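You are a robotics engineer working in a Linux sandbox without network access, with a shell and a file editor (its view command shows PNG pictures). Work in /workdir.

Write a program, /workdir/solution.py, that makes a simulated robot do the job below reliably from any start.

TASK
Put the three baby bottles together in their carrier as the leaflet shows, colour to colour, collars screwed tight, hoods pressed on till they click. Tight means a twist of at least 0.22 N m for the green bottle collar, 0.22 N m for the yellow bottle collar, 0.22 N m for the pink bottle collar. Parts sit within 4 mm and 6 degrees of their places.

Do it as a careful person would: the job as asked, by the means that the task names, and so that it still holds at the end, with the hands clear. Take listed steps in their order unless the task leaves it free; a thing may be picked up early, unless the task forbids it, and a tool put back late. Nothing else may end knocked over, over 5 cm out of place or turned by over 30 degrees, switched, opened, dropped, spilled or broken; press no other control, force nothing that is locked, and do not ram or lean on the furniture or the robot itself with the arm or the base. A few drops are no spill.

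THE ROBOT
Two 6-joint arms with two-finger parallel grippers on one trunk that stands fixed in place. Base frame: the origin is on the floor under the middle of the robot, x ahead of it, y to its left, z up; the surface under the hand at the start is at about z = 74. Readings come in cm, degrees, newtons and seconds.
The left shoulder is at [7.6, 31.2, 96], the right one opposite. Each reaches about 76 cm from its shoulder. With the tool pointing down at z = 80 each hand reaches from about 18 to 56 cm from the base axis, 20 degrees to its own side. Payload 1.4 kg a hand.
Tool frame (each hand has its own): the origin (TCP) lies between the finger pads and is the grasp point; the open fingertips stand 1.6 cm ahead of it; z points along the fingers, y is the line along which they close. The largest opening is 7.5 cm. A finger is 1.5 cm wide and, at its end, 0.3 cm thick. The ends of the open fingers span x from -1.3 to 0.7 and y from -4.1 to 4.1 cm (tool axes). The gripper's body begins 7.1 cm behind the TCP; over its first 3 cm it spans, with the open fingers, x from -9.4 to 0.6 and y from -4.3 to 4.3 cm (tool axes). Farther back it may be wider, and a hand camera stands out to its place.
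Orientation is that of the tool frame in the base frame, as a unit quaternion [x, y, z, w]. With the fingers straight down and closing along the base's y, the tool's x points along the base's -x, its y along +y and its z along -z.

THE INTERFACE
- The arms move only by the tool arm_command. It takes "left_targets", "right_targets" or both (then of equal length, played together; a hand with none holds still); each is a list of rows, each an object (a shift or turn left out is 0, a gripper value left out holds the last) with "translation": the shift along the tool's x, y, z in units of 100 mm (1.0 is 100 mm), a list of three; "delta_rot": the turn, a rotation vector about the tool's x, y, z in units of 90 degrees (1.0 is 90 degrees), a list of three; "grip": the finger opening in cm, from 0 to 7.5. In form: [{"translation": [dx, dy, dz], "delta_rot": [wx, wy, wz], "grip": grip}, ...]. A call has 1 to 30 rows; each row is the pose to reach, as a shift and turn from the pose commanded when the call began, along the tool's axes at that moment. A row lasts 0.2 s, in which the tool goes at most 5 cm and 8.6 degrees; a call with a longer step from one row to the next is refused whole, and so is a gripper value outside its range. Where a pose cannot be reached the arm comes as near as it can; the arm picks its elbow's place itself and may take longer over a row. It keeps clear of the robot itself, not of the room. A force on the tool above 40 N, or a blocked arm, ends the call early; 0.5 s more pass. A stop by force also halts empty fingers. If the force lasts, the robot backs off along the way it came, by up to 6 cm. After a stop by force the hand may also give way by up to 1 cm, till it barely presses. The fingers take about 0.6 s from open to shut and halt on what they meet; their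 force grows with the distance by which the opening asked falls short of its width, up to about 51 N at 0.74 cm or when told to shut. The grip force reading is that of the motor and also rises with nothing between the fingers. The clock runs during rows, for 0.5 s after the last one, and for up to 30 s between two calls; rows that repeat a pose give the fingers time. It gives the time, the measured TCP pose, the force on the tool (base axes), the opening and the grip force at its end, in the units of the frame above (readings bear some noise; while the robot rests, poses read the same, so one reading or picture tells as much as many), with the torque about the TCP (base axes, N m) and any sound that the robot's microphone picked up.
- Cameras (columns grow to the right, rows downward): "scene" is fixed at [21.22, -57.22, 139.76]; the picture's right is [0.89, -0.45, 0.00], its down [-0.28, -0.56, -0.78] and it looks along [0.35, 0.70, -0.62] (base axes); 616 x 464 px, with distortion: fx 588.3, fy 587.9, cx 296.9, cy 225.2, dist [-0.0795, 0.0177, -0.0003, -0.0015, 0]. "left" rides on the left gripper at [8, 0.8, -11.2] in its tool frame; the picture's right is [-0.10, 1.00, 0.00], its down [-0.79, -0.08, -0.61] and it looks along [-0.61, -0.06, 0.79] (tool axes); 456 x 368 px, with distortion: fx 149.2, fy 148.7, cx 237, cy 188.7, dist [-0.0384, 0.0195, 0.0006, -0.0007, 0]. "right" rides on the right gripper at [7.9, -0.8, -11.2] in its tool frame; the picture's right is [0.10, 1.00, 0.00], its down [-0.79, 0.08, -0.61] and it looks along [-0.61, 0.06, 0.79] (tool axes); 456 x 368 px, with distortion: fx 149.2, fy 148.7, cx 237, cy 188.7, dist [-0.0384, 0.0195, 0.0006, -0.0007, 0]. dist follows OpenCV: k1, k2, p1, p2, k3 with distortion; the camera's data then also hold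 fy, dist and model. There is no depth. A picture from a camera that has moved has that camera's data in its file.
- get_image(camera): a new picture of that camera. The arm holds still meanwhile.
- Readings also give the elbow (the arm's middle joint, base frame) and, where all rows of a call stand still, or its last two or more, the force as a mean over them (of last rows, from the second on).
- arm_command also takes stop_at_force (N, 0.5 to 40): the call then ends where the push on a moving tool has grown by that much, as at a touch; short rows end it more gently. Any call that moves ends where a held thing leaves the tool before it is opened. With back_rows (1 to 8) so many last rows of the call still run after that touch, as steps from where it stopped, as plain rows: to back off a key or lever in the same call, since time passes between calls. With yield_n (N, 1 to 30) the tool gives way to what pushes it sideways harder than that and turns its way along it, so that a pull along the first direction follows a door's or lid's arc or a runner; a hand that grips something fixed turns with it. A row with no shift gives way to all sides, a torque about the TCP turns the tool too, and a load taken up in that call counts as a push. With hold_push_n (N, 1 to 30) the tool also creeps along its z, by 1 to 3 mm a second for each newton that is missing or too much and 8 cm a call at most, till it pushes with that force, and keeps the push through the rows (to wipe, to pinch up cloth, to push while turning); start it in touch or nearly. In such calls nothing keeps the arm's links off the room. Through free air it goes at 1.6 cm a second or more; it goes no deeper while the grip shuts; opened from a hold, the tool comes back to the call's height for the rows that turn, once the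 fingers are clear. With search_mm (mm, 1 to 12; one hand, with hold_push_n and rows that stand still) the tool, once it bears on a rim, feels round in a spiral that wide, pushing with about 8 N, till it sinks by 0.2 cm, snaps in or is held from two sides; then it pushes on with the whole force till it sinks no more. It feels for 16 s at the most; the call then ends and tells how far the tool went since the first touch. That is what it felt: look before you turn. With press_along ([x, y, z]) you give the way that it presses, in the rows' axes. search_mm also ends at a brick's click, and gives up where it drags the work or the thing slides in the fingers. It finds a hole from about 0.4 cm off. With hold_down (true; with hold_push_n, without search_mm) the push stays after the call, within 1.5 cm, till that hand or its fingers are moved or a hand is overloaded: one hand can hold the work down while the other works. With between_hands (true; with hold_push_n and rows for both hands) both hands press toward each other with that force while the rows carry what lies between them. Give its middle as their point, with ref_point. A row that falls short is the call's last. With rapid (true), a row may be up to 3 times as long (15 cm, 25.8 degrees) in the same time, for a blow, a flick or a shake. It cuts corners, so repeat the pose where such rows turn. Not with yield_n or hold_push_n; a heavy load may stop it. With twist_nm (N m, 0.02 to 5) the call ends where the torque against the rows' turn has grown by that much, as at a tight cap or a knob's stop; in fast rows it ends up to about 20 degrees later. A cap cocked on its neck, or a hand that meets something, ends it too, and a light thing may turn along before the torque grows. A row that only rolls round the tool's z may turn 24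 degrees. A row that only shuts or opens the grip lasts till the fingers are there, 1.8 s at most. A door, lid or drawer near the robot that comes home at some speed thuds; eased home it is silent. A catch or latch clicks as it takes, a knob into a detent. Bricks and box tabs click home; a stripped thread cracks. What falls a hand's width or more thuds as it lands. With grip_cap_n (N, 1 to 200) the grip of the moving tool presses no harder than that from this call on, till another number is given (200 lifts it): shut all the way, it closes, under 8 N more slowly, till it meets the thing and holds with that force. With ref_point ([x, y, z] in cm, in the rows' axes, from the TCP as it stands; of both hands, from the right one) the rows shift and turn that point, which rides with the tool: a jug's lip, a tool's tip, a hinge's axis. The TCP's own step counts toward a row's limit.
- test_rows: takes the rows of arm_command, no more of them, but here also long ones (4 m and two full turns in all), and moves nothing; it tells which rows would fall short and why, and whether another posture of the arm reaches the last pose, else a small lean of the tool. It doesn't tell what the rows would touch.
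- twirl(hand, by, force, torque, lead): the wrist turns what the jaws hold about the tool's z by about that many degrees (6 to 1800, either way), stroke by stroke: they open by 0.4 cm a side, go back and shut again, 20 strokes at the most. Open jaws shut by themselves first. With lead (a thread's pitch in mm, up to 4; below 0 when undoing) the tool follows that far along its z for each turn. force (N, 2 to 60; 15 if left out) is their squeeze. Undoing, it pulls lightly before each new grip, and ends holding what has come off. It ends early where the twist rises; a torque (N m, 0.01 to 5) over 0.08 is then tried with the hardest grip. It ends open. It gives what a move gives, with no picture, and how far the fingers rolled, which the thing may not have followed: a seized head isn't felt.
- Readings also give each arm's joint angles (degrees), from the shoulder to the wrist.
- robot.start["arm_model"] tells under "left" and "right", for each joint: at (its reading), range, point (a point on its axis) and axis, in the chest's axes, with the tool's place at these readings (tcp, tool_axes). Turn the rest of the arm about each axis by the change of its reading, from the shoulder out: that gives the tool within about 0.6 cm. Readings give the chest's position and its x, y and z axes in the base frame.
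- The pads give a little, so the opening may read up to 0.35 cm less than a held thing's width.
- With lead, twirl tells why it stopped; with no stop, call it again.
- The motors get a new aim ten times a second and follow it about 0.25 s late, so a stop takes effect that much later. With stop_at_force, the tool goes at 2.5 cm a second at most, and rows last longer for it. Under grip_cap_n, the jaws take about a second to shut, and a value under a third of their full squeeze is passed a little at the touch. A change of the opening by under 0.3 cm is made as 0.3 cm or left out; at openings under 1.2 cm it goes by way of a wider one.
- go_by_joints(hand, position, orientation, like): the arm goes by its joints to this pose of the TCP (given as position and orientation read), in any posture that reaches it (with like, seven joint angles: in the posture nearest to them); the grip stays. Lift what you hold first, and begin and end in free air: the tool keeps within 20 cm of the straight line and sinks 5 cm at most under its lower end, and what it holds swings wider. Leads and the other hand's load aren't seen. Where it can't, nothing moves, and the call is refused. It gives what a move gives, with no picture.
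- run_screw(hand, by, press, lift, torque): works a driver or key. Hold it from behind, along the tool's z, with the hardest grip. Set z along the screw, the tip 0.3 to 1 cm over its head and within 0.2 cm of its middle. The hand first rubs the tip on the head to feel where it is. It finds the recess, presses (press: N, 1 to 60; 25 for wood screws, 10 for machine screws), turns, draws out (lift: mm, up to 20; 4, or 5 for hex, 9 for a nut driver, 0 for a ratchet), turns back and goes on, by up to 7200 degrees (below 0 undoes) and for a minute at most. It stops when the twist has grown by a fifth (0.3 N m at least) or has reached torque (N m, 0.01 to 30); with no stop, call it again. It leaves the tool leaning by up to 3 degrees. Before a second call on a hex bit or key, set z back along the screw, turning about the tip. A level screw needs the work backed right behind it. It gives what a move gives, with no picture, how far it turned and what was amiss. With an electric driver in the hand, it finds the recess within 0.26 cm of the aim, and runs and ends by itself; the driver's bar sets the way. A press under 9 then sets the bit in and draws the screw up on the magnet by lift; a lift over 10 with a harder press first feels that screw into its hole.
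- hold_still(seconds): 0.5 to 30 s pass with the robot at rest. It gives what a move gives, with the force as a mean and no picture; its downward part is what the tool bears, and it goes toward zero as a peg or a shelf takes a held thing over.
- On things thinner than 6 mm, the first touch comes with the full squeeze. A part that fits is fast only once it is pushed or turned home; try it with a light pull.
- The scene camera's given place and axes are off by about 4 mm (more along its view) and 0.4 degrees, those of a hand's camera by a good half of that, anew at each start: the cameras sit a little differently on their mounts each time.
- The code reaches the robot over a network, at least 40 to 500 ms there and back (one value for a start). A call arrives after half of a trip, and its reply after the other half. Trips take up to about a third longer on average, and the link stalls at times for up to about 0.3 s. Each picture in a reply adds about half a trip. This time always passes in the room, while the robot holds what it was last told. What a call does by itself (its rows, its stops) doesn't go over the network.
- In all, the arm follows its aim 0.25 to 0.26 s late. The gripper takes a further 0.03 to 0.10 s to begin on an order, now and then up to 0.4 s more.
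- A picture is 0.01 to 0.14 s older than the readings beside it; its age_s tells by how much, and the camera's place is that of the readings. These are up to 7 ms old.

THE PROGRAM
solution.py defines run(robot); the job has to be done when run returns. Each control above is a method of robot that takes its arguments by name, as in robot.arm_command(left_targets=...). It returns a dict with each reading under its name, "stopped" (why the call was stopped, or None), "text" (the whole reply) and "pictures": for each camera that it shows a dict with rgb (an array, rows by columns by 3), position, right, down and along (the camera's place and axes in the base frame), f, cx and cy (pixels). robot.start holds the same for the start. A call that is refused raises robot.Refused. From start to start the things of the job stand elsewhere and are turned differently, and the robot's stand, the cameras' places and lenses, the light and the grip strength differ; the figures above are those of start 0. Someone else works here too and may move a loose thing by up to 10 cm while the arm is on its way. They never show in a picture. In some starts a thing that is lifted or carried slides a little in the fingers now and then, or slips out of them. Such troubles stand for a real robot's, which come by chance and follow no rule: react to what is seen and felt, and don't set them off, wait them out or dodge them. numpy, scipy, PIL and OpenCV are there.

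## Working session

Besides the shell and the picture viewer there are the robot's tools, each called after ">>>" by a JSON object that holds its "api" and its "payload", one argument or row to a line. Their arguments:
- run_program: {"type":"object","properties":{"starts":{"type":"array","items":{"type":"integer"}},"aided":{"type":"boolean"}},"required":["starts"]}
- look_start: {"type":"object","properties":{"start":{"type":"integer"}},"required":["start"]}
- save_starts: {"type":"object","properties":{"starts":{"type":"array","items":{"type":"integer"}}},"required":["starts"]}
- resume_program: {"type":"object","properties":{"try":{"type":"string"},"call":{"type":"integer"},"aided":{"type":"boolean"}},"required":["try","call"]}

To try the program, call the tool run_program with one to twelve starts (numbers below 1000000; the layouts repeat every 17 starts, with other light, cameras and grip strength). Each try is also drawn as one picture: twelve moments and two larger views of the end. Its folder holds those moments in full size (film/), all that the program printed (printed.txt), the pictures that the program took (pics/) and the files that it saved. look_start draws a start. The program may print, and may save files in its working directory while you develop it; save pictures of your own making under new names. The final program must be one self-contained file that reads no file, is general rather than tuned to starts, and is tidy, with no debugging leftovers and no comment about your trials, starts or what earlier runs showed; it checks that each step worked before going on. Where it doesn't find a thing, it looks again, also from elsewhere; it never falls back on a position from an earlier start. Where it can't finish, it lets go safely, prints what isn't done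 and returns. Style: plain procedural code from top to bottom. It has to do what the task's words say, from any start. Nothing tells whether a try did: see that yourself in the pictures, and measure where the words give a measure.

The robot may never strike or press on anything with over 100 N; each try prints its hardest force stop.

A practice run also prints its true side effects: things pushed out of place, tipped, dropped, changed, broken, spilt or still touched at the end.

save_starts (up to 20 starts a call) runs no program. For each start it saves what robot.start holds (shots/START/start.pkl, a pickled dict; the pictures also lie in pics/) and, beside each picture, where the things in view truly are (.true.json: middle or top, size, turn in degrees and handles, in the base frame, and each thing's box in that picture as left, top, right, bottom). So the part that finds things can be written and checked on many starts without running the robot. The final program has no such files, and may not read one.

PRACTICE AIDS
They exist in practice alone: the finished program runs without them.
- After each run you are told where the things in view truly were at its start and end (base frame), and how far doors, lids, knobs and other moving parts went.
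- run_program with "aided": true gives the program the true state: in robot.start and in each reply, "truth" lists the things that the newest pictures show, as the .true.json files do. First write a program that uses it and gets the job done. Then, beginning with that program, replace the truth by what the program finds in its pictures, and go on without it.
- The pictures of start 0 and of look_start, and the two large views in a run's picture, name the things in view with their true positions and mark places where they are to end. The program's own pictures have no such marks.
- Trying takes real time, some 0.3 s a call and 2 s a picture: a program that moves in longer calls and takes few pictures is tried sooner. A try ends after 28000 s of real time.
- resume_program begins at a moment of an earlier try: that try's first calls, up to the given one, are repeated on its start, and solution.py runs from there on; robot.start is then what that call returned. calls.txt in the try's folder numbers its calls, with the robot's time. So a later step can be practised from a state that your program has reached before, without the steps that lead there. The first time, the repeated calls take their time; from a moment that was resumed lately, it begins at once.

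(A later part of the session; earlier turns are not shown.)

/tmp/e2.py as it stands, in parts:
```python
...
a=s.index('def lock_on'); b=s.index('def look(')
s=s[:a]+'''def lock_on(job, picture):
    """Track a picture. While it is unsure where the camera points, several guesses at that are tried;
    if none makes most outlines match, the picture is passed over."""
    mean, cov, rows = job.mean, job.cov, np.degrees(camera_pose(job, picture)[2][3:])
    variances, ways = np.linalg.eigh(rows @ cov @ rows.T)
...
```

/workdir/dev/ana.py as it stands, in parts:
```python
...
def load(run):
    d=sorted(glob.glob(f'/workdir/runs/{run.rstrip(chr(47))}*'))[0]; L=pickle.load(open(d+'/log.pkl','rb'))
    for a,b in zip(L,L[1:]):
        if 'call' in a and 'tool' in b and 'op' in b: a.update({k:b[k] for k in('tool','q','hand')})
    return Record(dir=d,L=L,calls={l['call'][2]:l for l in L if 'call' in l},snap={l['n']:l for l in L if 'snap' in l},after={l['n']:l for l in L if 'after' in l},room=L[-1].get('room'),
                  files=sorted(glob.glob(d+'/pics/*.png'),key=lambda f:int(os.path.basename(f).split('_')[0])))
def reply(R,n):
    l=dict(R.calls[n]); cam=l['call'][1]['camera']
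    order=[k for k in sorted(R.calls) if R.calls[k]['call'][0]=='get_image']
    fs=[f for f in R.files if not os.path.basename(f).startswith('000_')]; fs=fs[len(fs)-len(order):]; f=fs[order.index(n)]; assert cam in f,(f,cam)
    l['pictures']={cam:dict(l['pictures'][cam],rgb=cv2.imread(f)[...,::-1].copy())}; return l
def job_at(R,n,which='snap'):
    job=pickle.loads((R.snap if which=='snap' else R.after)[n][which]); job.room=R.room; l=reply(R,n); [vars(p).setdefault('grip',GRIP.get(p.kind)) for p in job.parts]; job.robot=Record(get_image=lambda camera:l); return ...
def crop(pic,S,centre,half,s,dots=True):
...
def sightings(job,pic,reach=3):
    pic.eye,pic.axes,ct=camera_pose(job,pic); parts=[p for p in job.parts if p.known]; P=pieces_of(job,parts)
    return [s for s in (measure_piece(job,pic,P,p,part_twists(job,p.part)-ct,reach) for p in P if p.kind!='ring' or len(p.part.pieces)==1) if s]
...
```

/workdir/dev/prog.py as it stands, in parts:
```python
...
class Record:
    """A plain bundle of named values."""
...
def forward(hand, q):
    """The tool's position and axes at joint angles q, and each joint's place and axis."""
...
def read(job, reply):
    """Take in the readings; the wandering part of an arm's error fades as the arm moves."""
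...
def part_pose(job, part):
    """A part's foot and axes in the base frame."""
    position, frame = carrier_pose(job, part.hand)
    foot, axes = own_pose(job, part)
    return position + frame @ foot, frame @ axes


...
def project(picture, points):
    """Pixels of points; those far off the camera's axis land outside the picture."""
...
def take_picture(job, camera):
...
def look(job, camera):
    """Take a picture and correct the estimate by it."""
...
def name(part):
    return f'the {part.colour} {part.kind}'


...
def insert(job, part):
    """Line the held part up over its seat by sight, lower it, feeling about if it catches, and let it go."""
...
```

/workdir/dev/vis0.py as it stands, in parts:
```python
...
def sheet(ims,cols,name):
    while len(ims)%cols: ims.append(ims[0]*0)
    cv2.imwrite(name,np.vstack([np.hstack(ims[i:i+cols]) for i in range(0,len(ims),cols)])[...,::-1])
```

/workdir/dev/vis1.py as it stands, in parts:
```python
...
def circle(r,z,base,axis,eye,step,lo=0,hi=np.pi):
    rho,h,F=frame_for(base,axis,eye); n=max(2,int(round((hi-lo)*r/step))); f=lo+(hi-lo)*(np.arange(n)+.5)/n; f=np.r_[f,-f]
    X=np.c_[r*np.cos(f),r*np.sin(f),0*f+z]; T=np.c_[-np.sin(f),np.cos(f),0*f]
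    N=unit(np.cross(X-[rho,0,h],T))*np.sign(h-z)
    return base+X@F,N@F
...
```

```bash
cd /workdir; cat > dev/cross.py <<'E'
"""look at a picture of an untraced run with the estimate of a traced one"""
import sys,json; sys.path.insert(0,'/workdir/dev')
from ana import *
R=load('058_start1003'); ims=[]
for pic_name in ['460','486','511','563']:
    job,l=job_at(R,451)
    j=json.load(open(f'/workdir/runs/057_start1003/pics/{pic_name}_left.json'))
    old=l['pictures']['left']
    A0=np.array([old['right'],old['down'],old['along']]).T; A1=np.array([j['right'],j['down'],j['along']]).T
    F0=Rotation.from_quat(l['left_orientation']).as_matrix(); p0=np.array(l['left_position'])
    F1=A1@np.linalg.inv(A0)@F0; u,_,v=np.linalg.svd(F1); F1=u@v
    p1=np.array(j['position'])-F1@F0.T@(np.array(old['position'])-p0)
    l['left_position']=list(p1); l['left_orientation']=list(Rotation.from_matrix(F1).as_quat())
    l['pictures']['left']=dict(old,**{k:j[k] for k in('position','right','down','along')},rgb=cv2.imread(f'/workdir/runs/057_start1003/pics/{pic_name}_left.png')[...,::-1].copy())
    read(job,l); pic=look(job,'left')
    print(pic_name,[(p.kind[0]+p.colour[0],p.shown,round(p.fit,2),p.doubted) for p in job.parts if p.shown])
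    S=sightings(job,pic); c=part_pose(job,job.targets['yellow'])[0]+[0,0,9]
    ims.append(crop(pic,S,c,45,5.2))
vis0.sheet(ims,2,'/workdir/view/a.png')
E
python3 dev/cross.py
```

```text
Traceback (most recent call last):
  File "/workdir/dev/cross.py", line 10, in <module>
    F0=Rotation.from_quat(l['left_orientation']).as_matrix(); p0=np.array(l['left_position'])
                          ~^^^^^^^^^^^^^^^^^^^^
KeyError: 'left_orientation'
```

View /workdir/view/a.png

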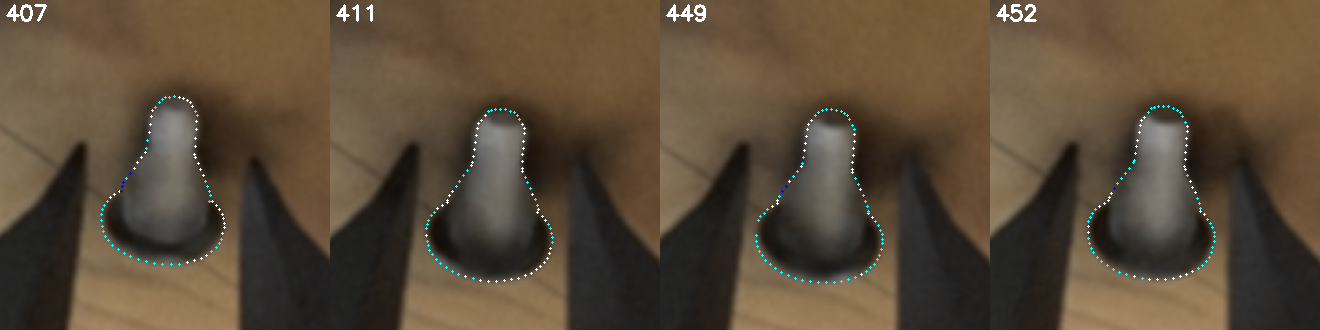

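```bash
cd /workdir; sed -i "s/    old=l\['pictures'\]\['left'\]/    old=l['pictures']['left']; rd=dict(job.reply)/; s/F0=Rotation.from_quat(l\['left_orientation'\]).as_matrix(); p0=np.array(l\['left_position'\])/F0=Rotation.from_quat(rd['left_orientation']).as_matrix(); p0=np.array(rd['left_position'])/; s/    l\['left_position'\]=list(p1); l\['left_orientation'\]=/    rd['left_position']=list(p1); rd['left_orientation']=/; s/read(job,l)/read(job,rd)/" dev/cross.py; python3 dev/cross.py
```

```text
460 [('bg', 58, np.float64(0.92), False), ('by', 16, np.float64(0.82), False), ('bp', 22, np.float64(0.83), False), ('cy', 44, np.float64(0.89), False), ('cp', 24, np.float64(0.79), False), ('hg', 44, np.float64(1.0), False), ('hy', 30, np.float64(1.0), False), ('hp', 12, np.float64(1.0), False)]
486 [('bg', 58, np.float64(0.97), False), ('by', 16, np.float64(0.84), False), ('bp', 22, np.float64(0.74), False), ('cy', 44, np.float64(0.96), False), ('cp', 24, np.float64(0.83), False), ('hg', 44, np.float64(0.99), False), ('hy', 30, np.float64(1.0), False), ('hp', 12, np.float64(1.0), False)]
511 [('bg', 56, np.float64(0.96), False), ('by', 16, np.float64(0.86), False), ('bp', 22, np.float64(0.78), False), ('cy', 44, np.float64(0.89), False), ('cp', 24, np.float64(0.83), False), ('hg', 44, np.float64(0.93), False), ('hy', 30, np.float64(1.0), False), ('hp', 11, np.float64(1.0), False)]
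563 [('bg', 58, np.float64(0.91), False), ('by', 14, np.float64(1.0), False), ('bp', 20, np.float64(0.86), False), ('cy', 44, np.float64(1.0), False), ('cp', 28, np.float64(0.93), False), ('hg', 48, np.float64(0.9), False), ('hy', 30, np.float64(1.0), False), ('hp', 20, np.float64(0.95), False)]
```

View /workdir/view/a.png

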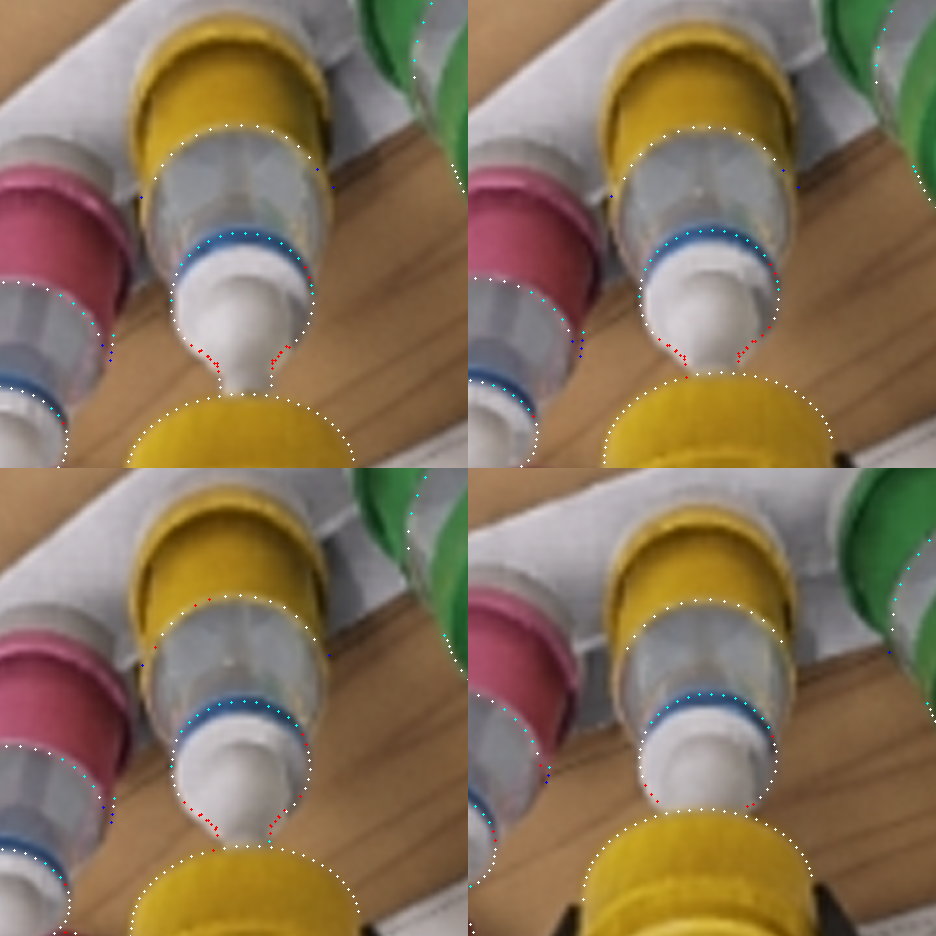

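```bash
cd /workdir; cat > dev/cross2.py <<'E'
"""look at a scene picture of an untraced run with the estimate of a traced one"""
import sys,json; sys.path.insert(0,'/workdir/dev')
from ana import *
R=load('058_start1003'); ims=[]
f0=prog.find
def find(job,parts,pics,th,near=None):
    r=f0(job,parts,pics,th,near); print('   find',[(name(p),r.get(p,[None])[0],getattr(p,'score',None)) for p in parts],'near',near); return r
prog.find=find
for scene,pic_name in [('459','460'),('485','486'),('510','511'),('562','563')]:
    job,l=job_at(R,450)
    j=json.load(open(f'/workdir/runs/057_start1003/pics/{pic_name}_left.json'))
    old=reply(R,451)['pictures']['left']; rd=dict(job.reply)
    A0=np.array([old['right'],old['down'],old['along']]).T; A1=np.array([j['right'],j['down'],j['along']]).T
    F0=Rotation.from_quat(rd['left_orientation']).as_matrix(); p0=np.array(rd['left_position'])
    F1=A1@np.linalg.inv(A0)@F0; u,_,v=np.linalg.svd(F1); F1=u@v
    p1=np.array(j['position'])-F1@F0.T@(np.array(old['position'])-p0)
    rd['left_position']=list(p1); rd['left_orientation']=list(Rotation.from_matrix(F1).as_quat())
    l['pictures']['scene']['rgb']=cv2.imread(f'/workdir/runs/057_start1003/pics/{scene}_scene.png')[...,::-1].copy()
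    read(job,rd); pic=look(job,'scene')
    print(scene,[(p.kind[0]+p.colour[0],p.shown,round(float(p.fit),2),p.doubted) for p in job.parts if p.shown])
    S=sightings(job,pic); c=part_pose(job,job.targets['yellow'])[0]+[0,0,9]
    ims.append(crop(pic,S,c,45,5.2))
vis0.sheet(ims,2,'/workdir/view/a.png')
E
python3 dev/cross2.py
```

```text
459 [('bg', 26, 0.65, False), ('by', 13, 0.2, False), ('bp', 16, 0.0, False), ('cy', 9, 0.89, False), ('hy', 26, 1.0, False)]
485 [('bg', 25, 0.66, False), ('by', 13, 0.2, False), ('bp', 16, 0.0, False), ('cy', 11, 0.73, False), ('hy', 26, 1.0, False)]
510 [('bg', 24, 0.68, False), ('by', 13, 0.16, False), ('bp', 16, 0.0, False), ('hy', 26, 1.0, False)]
562 [('bg', 23, 0.66, False), ('by', 13, 0.17, False), ('bp', 16, 0.0, False), ('cy', 10, 0.8, False), ('hy', 26, 1.0, False)]
```

View /workdir/view/a.png

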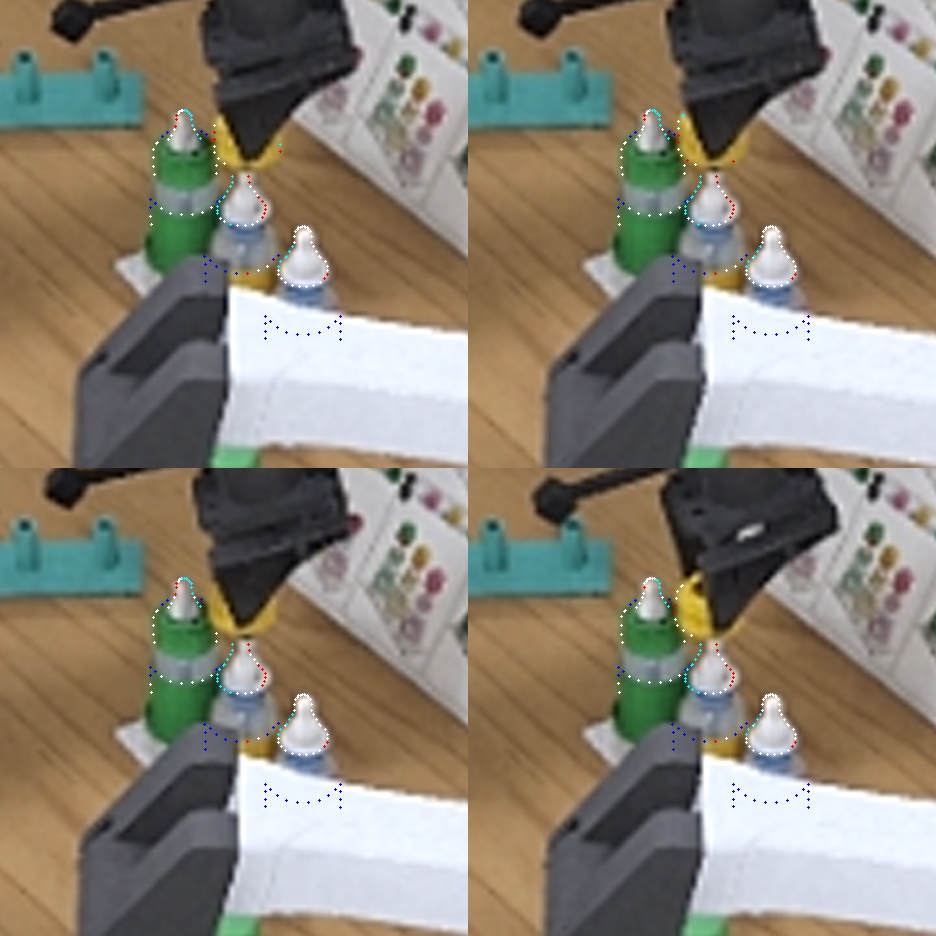

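```bash
cd /workdir; sed -i 's/^prog.find=find$/prog.find=find; f1=prog.fits; prog.fits=lambda p,b:f1(p,.7 if b==.6 else b)/' dev/cross2.py; python3 dev/cross2.py; cat src/a_head.py | sed -n 1,260p
```

```text
   find [('the yellow bottle', None, np.float32(0.8713077))] near [45.9  16.8  74.69]
   find [('the pink bottle', None, np.float32(0.92064214))] near [45.44  8.71 74.7 ]
459 [('bg', 26, 0.65, False), ('by', 13, 0.2, False), ('bp', 16, 0.0, False), ('cy', 9, 0.89, False), ('hy', 26, 1.0, False)]
   find [('the yellow bottle', None, np.float32(0.8713077))] near [45.9  16.8  74.69]
   find [('the pink bottle', None, np.float32(0.92064214))] near [45.44  8.71 74.7 ]
485 [('bg', 25, 0.66, False), ('by', 13, 0.2, False), ('bp', 16, 0.0, False), ('cy', 11, 0.73, False), ('hy', 26, 1.0, False)]
   find [('the yellow bottle', None, np.float32(0.8713077))] near [45.9  16.8  74.69]
   find [('the pink bottle', None, np.float32(0.92064214))] near [45.44  8.71 74.7 ]
510 [('bg', 24, 0.68, False), ('by', 13, 0.16, False), ('bp', 16, 0.0, False), ('hy', 26, 1.0, False)]
   find [('the yellow bottle', None, np.float32(0.8713077))] near [45.91 16.8  74.69]
   find [('the pink bottle', None, np.float32(0.92064214))] near [45.44  8.71 74.7 ]
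562 [('bg', 23, 0.66, False), ('by', 13, 0.17, False), ('bp', 16, 0.0, False), ('cy', 10, 0.8, False), ('hy', 26, 1.0, False)]
"""Put three baby bottles together in their carrier.

Every picture corrects one joint estimate of the parts' poses and of the arms' and cameras'
errors. Each part is then fetched, lined up over its seat by sight, set down and checked.
Lengths are in cm, forces in N, torques in N m and angles in degrees.
"""
from collections import namedtuple

import cv2
import numpy as np
from scipy import ndimage
from scipy.optimize import linear_sum_assignment
from scipy.spatial import ConvexHull
from scipy.spatial.transform import Rotation


class Record:
    """A plain bundle of named values."""

    def __init__(self, **fields):
        vars(self).update(fields)


# ---------------------------------------------------------------- the parts

TABLE = 74.0
COLOURS = ('green', 'yellow', 'pink')
STEPS = ('bottle', 'vent', 'teat', 'collar', 'hood')

# The coloured body of each part as (radius, height) corners, from foot to top.
PROFILE = {kind: np.array(corners, float) for kind, corners in {
    'ring': [(0, 2.8), (3.22, 2.8), (3.26, 3.8), (0, 3.8)],
    'bottle': [(0, 0), (2.31, 0), (2.67, .65), (2.7, 7.9), (0, 7.9)],
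    'vent': [(0, 0), (.4, 0), (.5, 5.4), (1.21, 6.55), (1.3, 7.75), (1.71, 8.6), (1.74, 9), (0, 9)],
    'teat': [(0, 0), (1.06, 0), (1.07, .4), (1.73, .44), (1.74, .7), (1.22, .72), (1.21, 1.6), (.64, 2.73),
             (.56, 3.9), (.38, 4.2), (0, 4.2)],
    'collar': [(0, 0), (2.34, 0), (2.33, 1.88), (2.08, 1.95), (2.05, 2.38), (1.8, 2.64), (0, 2.64)],
    'hood': [(0, 0), (2.25, 0), (2.24, 1.9), (2.08, 3.35), (1.72, 3.95), (0, 3.95)],
}.items()}
# The whole body, where it is more than the coloured one.
SOLID = {**PROFILE, 'ring': np.array([(0, 0), (3.26, 0), (3.26, 3.8), (0, 3.8)]),
         'bottle': np.array([(0, 0), (2.7, 0), (2.7, 8), (1.8, 9.5), (1.8, 11.2), (0, 11.2)])}
BORE = {'ring': 2.85, 'bottle': 2.5, 'collar': 1.2}
# The height of its foot and the slope of its axis when a part lies on its side.
LYING = {'bottle': (2.7, 0), 'vent': (.4, 9), 'teat': (1.87, -20), 'collar': (2.34, 0), 'hood': (2.25, 0)}
POCKET_FLOOR, STAND_FLOOR = 0.7, 0.8

# ---------------------------------------------------------------- the robot

SIDE = {'left': 1.0, 'right': -1.0}
JOINT_RANGE = np.array([(-148, 173), (-88, 118), (28, 175), (-88, 88), (2, 178), (-118, 118)], float)
UPPER_ARM, FOREARM, ELBOW_BEND, WRIST_LINK = 26.4, 25.222, 13.76, 7.4
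WRIST_TO_TCP = np.array([4.4, 0, 16.63])
COMPLIANCE = np.array([.14, .24, .14, 3, 3, 5.2])       # degrees per N m
PAD = np.array([-.2, 0, .8])                            # where the pads take hold, in the tool frame
OPEN = 7.5
UP, EYE = np.array([0, 0, 1.]), np.eye(3)


# ---------------------------------------------------------------- geometry

def unit(v):
    return v / np.maximum(np.linalg.norm(v, axis=-1, keepdims=True), 1e-9)


def ramp(x, low, high):
    return np.clip((x - low) / (high - low), 0, 1)


def angle_between(a, b):
    return np.degrees(np.arccos(np.clip(a @ b, -1, 1)))


def turn(vector):
    """The rotation about a vector whose length is the angle."""
    return cv2.Rodrigues(np.radians(np.asarray(vector, float)))[0]


def frame_about(axis, across=EYE[1]):
    """Axes with z along `axis` and y as near to `across` as can be."""
    y = unit(across - (across @ axis) * axis + 1e-6 * np.roll(across, 1))
    return np.column_stack([np.cross(y, axis), y, axis])


def lying_axes(kind, yaw):
    """The axes of a part that lies with its top toward `yaw`; y is level."""
    return turn([0, 0, yaw]) @ turn([0, 90 - LYING[kind][1], 0])


def is_upright(axes):
    return axes[2, 2] > .7


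def turns(points, axes):
    """Twists (columns, about the origin) of one degree about each axis through its point."""
    return np.radians(np.vstack([np.cross(points, axes).T, np.transpose(axes)]))


def motions(point, frame):
    """Twists of the shifts along a frame's axes and of the turns about them."""
    return np.hstack([np.vstack([frame, 0 * frame]), turns(point, frame.T)])


def displaced(point, frame, twist):
    return point + twist[:3] + np.cross(twist[3:], point), turn(np.degrees(twist[3:])) @ frame


def forward(hand, q):
    """The tool's position and axes at joint angles q, and each joint's place and axis."""
    side = SIDE[hand]
    swing = turn([0, 0, -side * q[0]])
    hinge = swing[:, 1]
    pitch = np.radians([q[1], q[1] + q[2] - ELBOW_BEND, q[1] + q[2] + q[3]])
    links = np.outer(np.sin(pitch), swing[:, 0]) + np.outer(np.cos(pitch), UP)
    root = np.array([6, 30 * side, 96.])
    shoulder = root + 2 * swing[:, 0]
    elbow, knuckle, wrist = shoulder + np.cumsum(links * [[UPPER_ARM], [FOREARM], [WRIST_LINK]], 0)
    pitched = swing @ turn([0, q[1] + q[2] + q[3], 0])
    frame = pitched @ turn([side * (90 - q[4]), 0, 0]) @ turn([0, 0, -side * q[5]])
    places = np.array([root, shoulder, elbow, knuckle, wrist, wrist])
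    axes = np.array([-side * UP, hinge, hinge, hinge, -side * pitched[:, 0], -side * frame[:, 2]])
    return wrist + frame @ WRIST_TO_TCP, frame, places, axes


def inverse(hand, position, frame):
    """Joint angles for a tool pose; where that is too far, the elbow comes out at its limit."""
    side = SIDE[hand]
    wrist = position - frame @ WRIST_TO_TCP - [6, 30 * side, 96]
    swing = np.degrees(np.arctan2(wrist[1], wrist[0]))
    rest = turn([0, 0, -swing]) @ frame
    pitch = np.arctan2(rest[0, 2], rest[2, 2]) % (2 * np.pi)
    bank = np.degrees(np.arcsin(np.clip(-rest[1, 2], -1, 1)))
    rest = turn([-bank, 0, 0]) @ turn([0, -np.degrees(pitch), 0]) @ rest
    roll = np.degrees(np.arctan2(rest[1, 0], rest[0, 0]))
    out = np.hypot(wrist[0], wrist[1]) - 2 - WRIST_LINK * np.sin(pitch)
    up = wrist[2] - WRIST_LINK * np.cos(pitch)
    bend = np.arccos(np.clip((out ** 2 + up ** 2 - UPPER_ARM ** 2 - FOREARM ** 2) / (2 * UPPER_ARM * FOREARM), -1, 1))
    bend = max(bend, np.radians(JOINT_RANGE[2, 0] - ELBOW_BEND))
    lift = np.degrees(np.arctan2(out, up) - np.arctan2(FOREARM * np.sin(bend), UPPER_ARM + FOREARM * np.cos(bend)))
    elbow = np.degrees(bend) + ELBOW_BEND
    return np.array([-side * swing, lift, elbow, np.degrees(pitch) - lift - elbow, 90 - side * bank, -side * roll])


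def tool_frame(yaw, lean):
    """The tool pointing down, its fingertips leaning by `lean` toward the direction `yaw`."""
    return turn([0, 0, yaw]) @ turn([0, 180 - lean, 0])


def hand_blocks(opening):
    """The hand as blocks between two rectangles (x0, x1, y0, y1, z) in the tool frame."""
    blocks = []
    for side in (-1, 1):
        cuts = [(back, .5, side * opening / 2, side * (opening / 2 + thick), z)
                for back, thick, z in ((-.8, .3, 1.6), (-3.5, 1.3, -2), (-9.5, 2.4, -5.5), (-9.5, 2.4, -7))]
        blocks += zip(cuts, cuts[1:])
    for box, low, high in (((-9.5, .6, -4.3, 4.3), -7, -12), ((-11.9, -1.7, -3.5, 3.5), -12, -25),
                           ((6.6, 10.4, -2.6, 2.6), -9.6, -13.4)):
        blocks.append(((*box, low), (*box, high)))
    return np.array(blocks, float)


def block_points(block, spacing):
    """Points over the surface of a block."""
    sizes = abs(block[:, 1] - block[:, 0]).max(), abs(block[:, 3] - block[:, 2]).max(), np.ptp(block, axis=0).max()
    grid = np.stack(np.meshgrid(*[np.linspace(0, 1, 2 + int(size / spacing)) for size in sizes]), -1).reshape(-1, 3)
    u, v, t = grid[(grid % 1 == 0).any(1)].T
    x0, x1, y0, y1, z = (block[0] + np.outer(t, block[1] - block[0])).T
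    return np.column_stack([x0 + u * (x1 - x0), y0 + v * (y1 - y0), z])
```

```bash
cd /workdir; cat > dev/cross3.py <<'E'
"""scene look and hand look of an untraced run, with perturbed estimates of a traced one"""
import sys,json; sys.path.insert(0,'/workdir/dev')
from ana import *
R=load('058_start1003'); rng=np.random.default_rng(int(sys.argv[1]))
d0=prog.doubt
def doubt(job,p): print('   DOUBT',name(p)); d0(job,p)
prog.doubt=doubt
def row(job): return [(p.kind[0]+p.colour[0],p.shown,round(float(p.fit),2)) for p in job.parts if p.shown and p.kind!='hood']
for k in range(6):
  for scene,pic_name in [('459','460'),('485','486'),('510','511')]:
    job,l=job_at(R,450); l2=reply(R,451)
    j=json.load(open(f'/workdir/runs/057_start1003/pics/{pic_name}_left.json'))
    old=l2['pictures']['left']; rd=dict(job.reply)
    A0=np.array([old['right'],old['down'],old['along']]).T; A1=np.array([j['right'],j['down'],j['along']]).T
    F0=Rotation.from_quat(rd['left_orientation']).as_matrix(); p0=np.array(rd['left_position'])
    F1=A1@np.linalg.inv(A0)@F0; u,_,v=np.linalg.svd(F1); F1=u@v
    p1=np.array(j['position'])-F1@F0.T@(np.array(old['position'])-p0)
    rd['left_position']=list(p1); rd['left_orientation']=list(Rotation.from_matrix(F1).as_quat())
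    l['pictures']['scene']['rgb']=cv2.imread(f'/workdir/runs/057_start1003/pics/{scene}_scene.png')[...,::-1].copy()
    l2['pictures']['left']=dict(old,**{k:j[k] for k in('position','right','down','along')},rgb=cv2.imread(f'/workdir/runs/057_start1003/pics/{pic_name}_left.png')[...,::-1].copy())
    read(job,rd); w,V=np.linalg.eigh(job.cov); job.mean=job.mean+V@(np.sqrt(w.clip(0))*rng.normal(size=len(w)))
    y=job.targets['yellow']; f0=part_pose(job,y)[0]
    look(job,'scene'); a=row(job); f1=part_pose(job,y)[0]
    job.robot=Record(get_image=lambda camera:l2); look(job,'left')
    print(scene,a,f1-f0,'|',row(job))
E
for s in 1 2; do python3 dev/cross3.py $s > /tmp/c3_$s.txt & done; wait; cat /tmp/c3_*.txt | tr -d "'" | cut -c1-230
```

```text
459 [(bg, 25, 0.69), (by, 13, 0.2), (bp, 16, 0.0), (cy, 8, 1.0)] [ 0.02 -0.01 -0.  ] | [(bg, 58, 0.92), (by, 16, 0.82), (bp, 22, 0.83), (cy, 44, 0.92), (cp, 24, 0.83)]
485 [(bg, 24, 0.68), (by, 13, 0.19), (bp, 16, 0.0)] [ 0.02 -0.01 -0.  ] | [(bg, 58, 0.97), (by, 16, 0.82), (bp, 22, 0.74), (cy, 45, 0.93), (cp, 20, 0.95)]
510 [(bg, 24, 0.68), (by, 13, 0.16), (bp, 16, 0.0), (cy, 10, 0.4)] [ 0.02 -0.01 -0.  ] | [(bg, 56, 0.96), (by, 16, 0.88), (bp, 22, 0.78), (cy, 46, 0.89), (cp, 24, 0.88)]
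459 [(bg, 25, 0.65), (by, 13, 0.2), (bp, 16, 0.0), (cy, 10, 1.0)] [ 0.02 -0.01 -0.  ] | [(bg, 58, 0.92), (by, 16, 0.81), (bp, 22, 0.82), (cy, 45, 0.9), (cp, 24, 0.79)]
485 [(bg, 23, 0.71), (by, 13, 0.2), (bp, 16, 0.0), (cy, 9, 0.73)] [ 0.02 -0.01  0.  ] | [(bg, 58, 0.97), (by, 16, 0.83), (bp, 22, 0.74), (cy, 46, 0.91), (cp, 24, 0.83)]
510 [(bg, 23, 0.74), (by, 13, 0.16), (bp, 16, 0.0)] [ 0.02 -0.01 -0.  ] | [(bg, 56, 0.98), (by, 16, 0.85), (bp, 22, 0.78), (cy, 45, 0.87), (cp, 24, 0.92)]
459 [(bg, 26, 0.71), (by, 14, 0.18), (bp, 16, 0.0), (cy, 5, 1.0)] [ 0.02 -0.01 -0.  ] | [(bg, 58, 0.91), (by, 16, 0.81), (bp, 22, 0.83), (cy, 45, 0.88), (cp, 24, 0.79)]
485 [(bg, 25, 0.66), (by, 13, 0.2), (bp, 16, 0.0), (cy, 11, 0.64)] [ 0.02 -0.01  0.  ] | [(bg, 58, 0.97), (by, 16, 0.85), (bp, 22, 0.74), (cy, 46, 0.95), (cp, 24, 0.92)]
510 [(bg, 24, 0.7), (by, 13, 0.17), (bp, 16, 0.0)] [ 0.02 -0.01 -0.  ] | [(bg, 56, 0.98), (by, 16, 0.86), (bp, 22, 0.78), (cy, 44, 0.88), (cp, 24, 0.83)]
459 [(bg, 26, 0.68), (by, 13, 0.2), (bp, 16, 0.0), (cy, 8, 1.0)] [ 0.02 -0.01 -0.  ] | [(bg, 58, 0.91), (by, 16, 0.81), (bp, 22, 0.84), (cy, 43, 0.91), (cp, 24, 0.83)]
485 [(bg, 25, 0.66), (by, 13, 0.2), (bp, 16, 0.0), (cy, 11, 0.71)] [ 0.02 -0.01 -0.  ] | [(bg, 56, 0.98), (by, 16, 0.85), (bp, 22, 0.73), (cy, 46, 0.96), (cp, 24, 0.96)]
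510 [(bg, 23, 0.72), (by, 13, 0.17), (bp, 16, 0.0)] [ 0.02 -0.01 -0.  ] | [(bg, 56, 0.97), (by, 16, 0.86), (bp, 22, 0.78), (cy, 44, 0.9), (cp, 24, 0.96)]
459 [(bg, 27, 0.66), (by, 13, 0.19), (bp, 16, 0.0), (cy, 9, 0.89)] [ 0.02 -0.02 -0.  ] | [(bg, 58, 0.93), (by, 16, 0.83), (bp, 22, 0.83), (cy, 43, 0.88), (cp, 24, 0.79)]
485 [(bg, 24, 0.69), (by, 13, 0.2), (bp, 16, 0.0), (cy, 9, 0.67)] [ 0.02 -0.01 -0.  ] | [(bg, 58, 0.95), (by, 16, 0.84), (bp, 22, 0.74), (cy, 44, 0.94), (cp, 24, 0.83)]
510 [(bg, 23, 0.71), (by, 13, 0.16), (bp, 16, 0.0), (cy, 6, 0.83)] [ 0.02 -0.01 -0.  ] | [(bg, 56, 0.97), (by, 16, 0.85), (bp, 22, 0.78), (cy, 43, 0.92), (cp, 24, 0.96)]
459 [(bg, 27, 0.67), (by, 13, 0.18), (bp, 16, 0.0), (cy, 11, 1.0)] [ 0.02 -0.01 -0.  ] | [(bg, 58, 0.95), (by, 16, 0.82), (bp, 22, 0.83), (cy, 43, 0.88), (cp, 24, 0.83)]
485 [(bg, 22, 0.74), (by, 14, 0.19), (bp, 16, 0.0)] [ 0.02 -0.01 -0.  ] | [(bg, 58, 0.97), (by, 16, 0.85), (bp, 22, 0.73), (cy, 45, 0.95), (cp, 24, 0.83)]
510 [(bg, 24, 0.69), (by, 13, 0.16), (bp, 16, 0.0), (cy, 10, 0.5)] [ 0.02 -0.01 -0.  ] | [(bg, 56, 0.96), (by, 16, 0.87), (bp, 22, 0.79), (cy, 45, 0.89), (cp, 24, 0.83)]
459 [(bg, 26, 0.64), (by, 13, 0.19), (bp, 16, 0.0), (cy, 9, 0.89)] [ 0.02 -0.02 -0.  ] | [(bg, 58, 0.92), (by, 16, 0.81), (bp, 22, 0.84), (cy, 46, 0.88), (cp, 24, 0.83)]
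485 [(bg, 25, 0.66), (by, 13, 0.19), (bp, 16, 0.0)] [ 0.02 -0.01 -0.  ] | [(bg, 56, 0.98), (by, 16, 0.83), (bp, 22, 0.73), (cy, 44, 0.92), (cp, 24, 0.88)]
510 [(bg, 23, 0.72), (by, 13, 0.17), (bp, 16, 0.0)] [ 0.02 -0.01 -0.  ] | [(bg, 56, 0.98), (by, 16, 0.85), (bp, 22, 0.79), (cy, 45, 0.91), (cp, 25, 0.84)]
459 [(bg, 25, 0.64), (by, 13, 0.19), (bp, 16, 0.0), (cy, 10, 0.9)] [ 0.02 -0.01 -0.  ] | [(bg, 58, 0.94), (by, 16, 0.81), (bp, 22, 0.84), (cy, 44, 0.88), (cp, 24, 0.83)]
485 [(bg, 24, 0.69), (by, 13, 0.19), (bp, 16, 0.0), (cy, 12, 0.75)] [ 0.02 -0.01 -0.  ] | [(bg, 58, 0.97), (by, 16, 0.84), (bp, 22, 0.75), (cy, 45, 0.97), (cp, 23, 0.96)]
510 [(bg, 23, 0.72), (by, 13, 0.16), (bp, 16, 0.0), (cy, 9, 0.78)] [ 0.01 -0.01 -0.  ] | [(bg, 56, 0.97), (by, 16, 0.84), (bp, 22, 0.79), (cy, 46, 0.88), (cp, 25, 1.0)]
459 [(bg, 26, 0.69), (by, 13, 0.18), (bp, 16, 0.0)] [ 0.02 -0.01 -0.  ] | [(bg, 58, 0.89), (by, 16, 0.81), (bp, 22, 0.83), (cy, 45, 0.89), (cp, 24, 0.79)]
485 [(bg, 23, 0.71), (by, 13, 0.19), (bp, 16, 0.0), (cy, 11, 0.73)] [ 0.02 -0.01 -0.  ] | [(bg, 56, 0.98), (by, 16, 0.84), (bp, 22, 0.74), (cy, 46, 0.95), (cp, 22, 0.95)]
510 [(bg, 25, 0.65), (by, 13, 0.16), (bp, 16, 0.0)] [ 0.02 -0.01 -0.  ] | [(bg, 56, 0.96), (by, 16, 0.87), (bp, 22, 0.78), (cy, 43, 0.87), (cp, 23, 0.87)]
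459 [(bg, 25, 0.65), (by, 13, 0.18), (bp, 16, 0.0), (cy, 9, 1.0)] [ 0.01 -0.01 -0.  ] | [(bg, 58, 0.91), (by, 16, 0.81), (bp, 22, 0.83), (cy, 45, 0.87), (cp, 24, 0.83)]
485 [(bg, 25, 0.65), (by, 13, 0.19), (bp, 16, 0.0), (cy, 11, 0.71)] [ 0.02 -0.01 -0.  ] | [(bg, 58, 0.95), (by, 16, 0.83), (bp, 22, 0.74), (cy, 45, 0.94), (cp, 20, 0.85)]
510 [(bg, 23, 0.73), (by, 13, 0.16), (bp, 16, 0.0), (cy, 11, 0.55)] [ 0.02 -0.02 -0.  ] | [(bg, 56, 0.98), (by, 16, 0.86), (bp, 22, 0.79), (cy, 45, 0.88), (cp, 24, 0.92)]
459 [(bg, 27, 0.66), (by, 13, 0.19), (bp, 16, 0.0), (cy, 11, 0.82)] [ 0.02 -0.01 -0.  ] | [(bg, 58, 0.94), (by, 16, 0.82), (bp, 22, 0.83), (cy, 44, 0.86), (cp, 24, 0.96)]
485 [(bg, 23, 0.72), (by, 13, 0.2), (bp, 16, 0.0), (cy, 12, 0.67)] [ 0.02 -0.01 -0.  ] | [(bg, 58, 0.97), (by, 16, 0.83), (bp, 22, 0.74), (cy, 44, 0.92), (cp, 24, 0.83)]
510 [(bg, 24, 0.68), (by, 13, 0.16), (bp, 16, 0.0), (cy, 13, 0.69)] [ 0.01 -0.02 -0.  ] | [(bg, 56, 0.97), (by, 16, 0.86), (bp, 22, 0.78), (cy, 44, 0.9), (cp, 24, 0.92)]
459 [(bg, 25, 0.69), (by, 13, 0.2), (bp, 16, 0.0), (cy, 11, 0.82)] [ 0.02 -0.01  0.  ] | [(bg, 58, 0.92), (by, 16, 0.81), (bp, 22, 0.84), (cy, 44, 0.89), (cp, 24, 0.83)]
485 [(bg, 23, 0.71), (by, 13, 0.2), (bp, 16, 0.0), (cy, 11, 0.64)] [ 0.02 -0.01 -0.  ] | [(bg, 58, 0.97), (by, 16, 0.82), (bp, 22, 0.74), (cy, 45, 0.96), (cp, 24, 0.83)]
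510 [(bg, 23, 0.72), (by, 13, 0.16), (bp, 16, 0.0), (cy, 7, 0.71)] [ 0.02 -0.01 -0.  ] | [(bg, 58, 0.96), (by, 16, 0.86), (bp, 22, 0.78), (cy, 45, 0.88), (cp, 24, 0.92)]
```

```bash
cd /workdir; ls runs | grep "^05[0568]" | tr '\n' ' '; cat > dev/occl.py <<'E'
"""the modelled robot's outline over scene pictures"""
import sys; sys.path.insert(0,'/workdir/dev')
from ana import *
ims=[]
for a in sys.argv[1:]:
    run,k=a.split(':'); R=load(run); ns=[n for n in R.after if R.after[n]['cam']=='scene']; n=ns[int(k)]
    job,l=job_at(R,n,'after'); pic=take_picture(job,'scene'); im=pic.image.astype(np.uint8).copy()
    m=(pic.depth<900).astype(np.uint8); c=cv2.findContours(m,cv2.RETR_LIST,cv2.CHAIN_APPROX_NONE)[0]; cv2.drawContours(im,c,-1,(255,0,0),1)
    for h,arm in job.arms.items():
        for p in project(pic,forward(h,arm.q)[2]): cv2.circle(im,tuple(int(x) for x in p),3,(0,255,255),-1)
    ims.append(im)
vis0.sheet(ims,2,'/workdir/view/a.png')
E
python3 dev/occl.py 058_start1003:28 056_start216:10 056_start218:20 056_start221:30
```

```text
050_start27 050_start30 050_start31 050_start32 050_start33 050_start34 055_start208 055_start209 055_start210 055_start211 055_start212 055_start213 055_start214 055_start215 056_start216 056_start217 056_start218 056_start219 056_start220 056_start221 056_start222 056_start223 056_start224 056_start225 058_start1003 
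```

View /workdir/view/a.png

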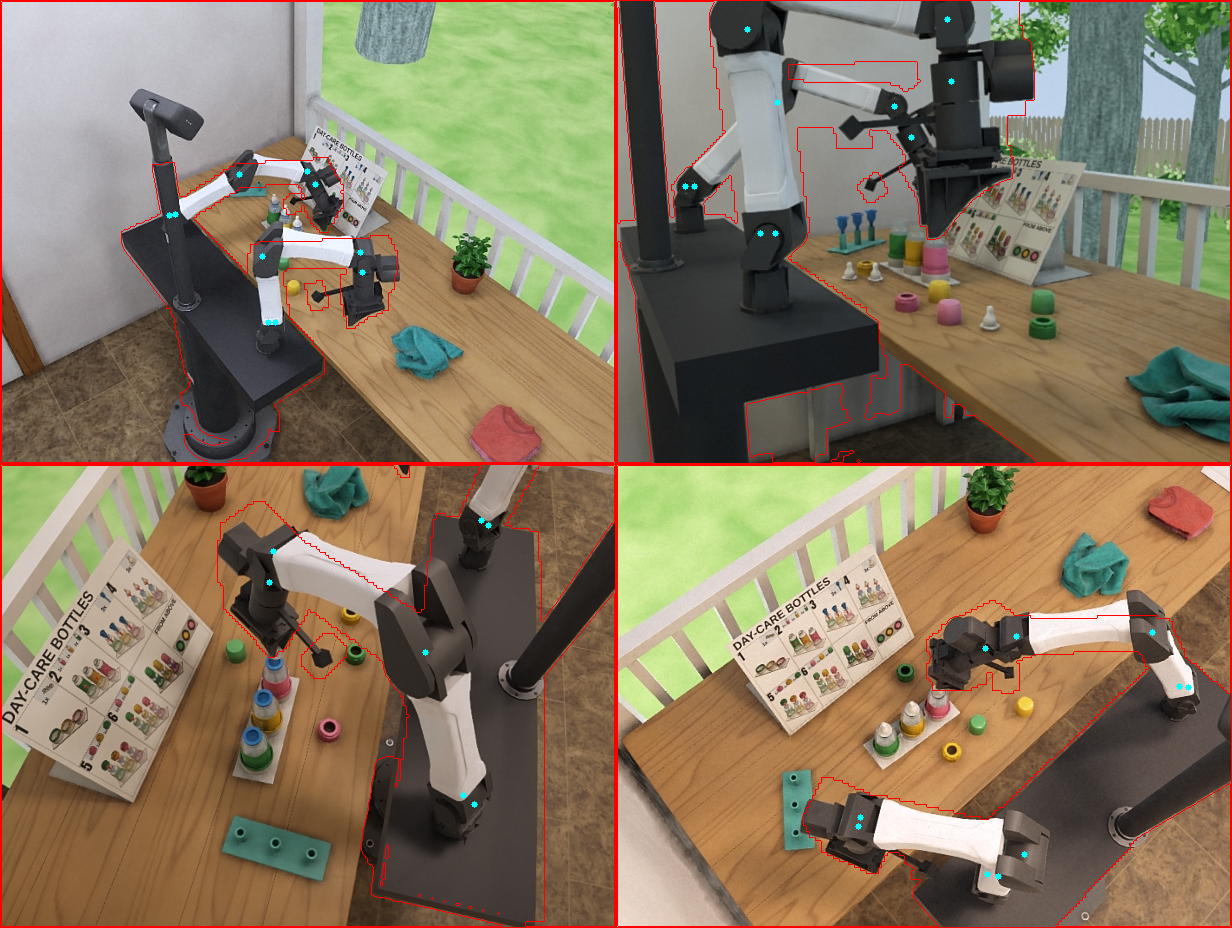

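```bash
cd /workdir; grep -h "TROUBLE" runs/05[0568]_*/trace.txt | sed 's/^[0-9]* //; s/green\|yellow\|pink/C/' | sort | uniq -c | sort -rn; for r in runs/05[0568]_*; do grep -B3 "TROUBLE.*sit right" $r/trace.txt | grep "look" | sed "s|^|$(basename $r) |" | cut -c1-200; done | head -70
```

```text
     11 TROUBLE the white teat does not sit right
      3 TROUBLE the left hand has no clear way
      2 TROUBLE the C hood has moved
      2 TROUBLE the C hood does not sit right
      1 TROUBLE the right arm was stopped: stopped in row 2 (right hand): the held thing left the tool; the commanded pose is now the measured one
      1 TROUBLE the left hand does not get into place
      1 TROUBLE the left arm was stopped: stopped in row 5 (left hand): the held thing left the tool; the commanded pose is now the measured one
      1 TROUBLE the C hood is not to be seen where it was
      1 TROUBLE the C hood can not be seated as it is held
      1 TROUBLE the C collar is not to be seen where it was
050_start27 242   look left teat 68/1.00 tilt 7.1/8 e[ 0.26 -0.33 -0.17] | bottle 18/0.74 tilt 0.1/0 e[ 0.11 -0.29  0.04] | REL [ 0.15 -0.04 -0.22] | off [0.   0.02 0.02]
050_start27 243   look scene teat 48/1.00 tilt 7.4/8 e[ 0.16 -0.29 -0.04] | bottle 32/0.81 tilt 0.1/0 e[ 0.13 -0.26  0.04] | REL [ 0.04 -0.03 -0.08] | off [-0.12  0.04  0.16]
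050_start27 328   look right teat 74/0.93 tilt 6.9/9 e[ 0.01 -0.18 -0.03] | bottle 28/1.00 tilt 0.3/0 e[-0.03 -0.28 -0.  ] | REL [ 0.05  0.1  -0.02] | off [0.32 0.11 0.22]
050_start27 329   look scene teat 43/1.00 tilt 8.2/9 e[-0.08 -0.31  0.09] | bottle 33/0.90 tilt 0.3/0 e[-0.04 -0.29 -0.  ] | REL [-0.04 -0.02  0.09] | off [0.26 0.05 0.34]
050_start32 259   look left teat 51/0.50 tilt 16.1/0 e[ 0.22 -0.16 -0.25] | bottle 20/1.00 tilt 0.1/0 e[ 0.14 -0.64  0.03] | REL [ 0.08  0.48 -0.28] | off [-0.17 -0.2  -0.18]
050_start32 260   look scene teat 0/0.00 tilt 16.1/0 e[ 0.24 -0.17 -0.25] | bottle 10/1.00 tilt 0.1/0 e[ 0.16 -0.64  0.03] | REL [ 0.08  0.47 -0.28] | off [-0.17 -0.21 -0.17]
055_start209 265   look left teat 64/1.00 tilt 9.4/9 e[ 0.85 -0.54 -0.36] | bottle 16/0.81 tilt 0.2/0 e[ 0.54 -0.33 -0.01] | REL [ 0.32 -0.21 -0.35] | off [-0.08  0.08 -0.  ]
055_start209 266   look scene teat 0/0.00 tilt 9.4/9 e[ 0.85 -0.54 -0.36] | bottle 0/0.00 tilt 0.2/0 e[ 0.53 -0.34 -0.01] | REL [ 0.31 -0.21 -0.35] | off [-0.08  0.08 -0.  ]
055_start210 703   look left hood 52/0.96 tilt 14.4/20 e[ 0.18 -0.28 -0.39] | bottle 28/0.71 tilt 0.2/0 e[ 0.01 -0.03 -0.01] | REL [ 0.17 -0.26 -0.38] | off [-0.38  0.19 -0.31]
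055_start210 704   look scene hood 7/1.00 tilt 15.7/20 e[ 0.15 -0.23 -0.25] | bottle 17/0.41 tilt 0.2/0 e[ 0.03 -0.04 -0.01] | REL [ 0.12 -0.19 -0.24] | off [-0.4   0.22 -0.17] stray by:17/0.4 bp:10/0
055_start211 386   look left teat 72/0.97 tilt 8.0/9 e[ 0.58  0.05 -0.13] | bottle 20/0.79 tilt 0.1/0 e[0.37 0.16 0.02] | REL [ 0.2  -0.11 -0.14] | off [-0.02  0.09  0.1 ]
055_start211 387   look scene teat 0/0.00 tilt 8.0/9 e[ 0.57  0.06 -0.13] | bottle 0/0.00 tilt 0.1/0 e[0.37 0.17 0.02] | REL [ 0.2  -0.11 -0.15] | off [-0.02  0.09  0.1 ]
055_start211 417   look left teat 72/0.83 tilt 8.3/7 e[ 0.55  0.12 -0.11] | bottle 26/0.89 tilt 0.1/0 e[0.34 0.19 0.02] | REL [ 0.2  -0.07 -0.14] | off [-0.08 -0.05  0.11]
055_start211 418   look scene teat 0/0.00 tilt 8.3/7 e[ 0.55  0.13 -0.11] | bottle 0/0.00 tilt 0.1/0 e[0.34 0.2  0.02] | REL [ 0.21 -0.07 -0.14] | off [-0.08 -0.05  0.11]
055_start212 745   look left hood 51/0.92 tilt 16.0/20 e[ 0.31 -0.25 -0.33] | bottle 35/0.96 tilt 0.3/0 e[-0.03  0.04 -0.01] | REL [ 0.35 -0.29 -0.32] | off [-0.27  0.17 -0.34]
055_start212 746   look scene hood 20/1.00 tilt 21.1/20 e[ 0.05 -0.12 -0.  ] | bottle 52/0.99 tilt 0.3/0 e[-0.01  0.02 -0.01] | REL [ 0.07 -0.15  0.01] | off [-0.4   0.23  0.04]
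055_start213 288   look left teat 51/0.89 tilt 5.8/9 e[-0.18  0.35 -0.32] | bottle 12/0.80 tilt 0.2/0 e[-0.16  0.52 -0.03] | REL [-0.02 -0.17 -0.28] | off [ 0.06  0.05 -0.05]
055_start213 289   look scene teat 21/0.47 tilt 6.2/9 e[-0.23  0.28 -0.47] | bottle 13/0.49 tilt 0.2/0 e[-0.18  0.51 -0.03] | REL [-0.05 -0.23 -0.43] | off [ 0.04 -0.   -0.2 ]
056_start216 265   look left teat 70/0.94 tilt 0.9/0 e[ 0.46 -0.18 -0.1 ] | bottle 24/0.67 tilt 0.2/0 e[ 0.42 -0.1  -0.05] | REL [ 0.04 -0.08 -0.06] | off [ 0.05 -0.09 -0.03]
056_start216 266   look scene teat 12/0.57 tilt 16.2/0 e[ 1.26 -0.05 -0.45] | bottle 21/0.90 tilt 0.2/0 e[ 0.44 -0.12 -0.05] | REL [ 0.82  0.08 -0.4 ] | off [ 0.56 -0.45 -0.29]
056_start220 238   look left teat 72/0.99 tilt 5.9/7 e[ 0.34 -0.43 -0.18] | bottle 16/0.88 tilt 0.1/0 e[ 0.18 -0.37 -0.03] | REL [ 0.16 -0.06 -0.16] | off [0.05 0.02 0.08]
056_start220 239   look scene teat 26/1.00 tilt 5.5/7 e[ 0.21 -0.37 -0.02] | bottle 20/0.61 tilt 0.1/0 e[ 0.17 -0.36 -0.03] | REL [ 0.04 -0.    0.01] | off [-0.06  0.07  0.24]
056_start220 303   look right teat 66/1.00 tilt 7.3/7 e[ 0.15 -0.24 -0.11] | bottle 18/0.72 tilt 0.2/0 e[ 0.14 -0.32 -0.03] | REL [ 0.    0.08 -0.08] | off [0.15 0.24 0.16]
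056_start220 304   look scene teat 42/1.00 tilt 7.3/7 e[ 0.13 -0.27 -0.03] | bottle 20/0.58 tilt 0.2/0 e[ 0.15 -0.33 -0.03] | REL [-0.03  0.05  0.  ] | off [0.12 0.21 0.24]
056_start221 244   look left teat 70/0.98 tilt 7.4/9 e[-0.57 -0.19 -0.35] | bottle 18/0.72 tilt 0.2/0 e[-0.84 -0.12 -0.02] | REL [ 0.27 -0.06 -0.33] | off [-0.02 -0.04  0.02]
056_start221 245   look scene teat 13/0.91 tilt 7.0/9 e[-0.74 -0.2  -0.21] | bottle 12/1.00 tilt 0.2/0 e[-0.85 -0.13 -0.02] | REL [ 0.11 -0.07 -0.18] | off [-0.16 -0.06  0.16]
```

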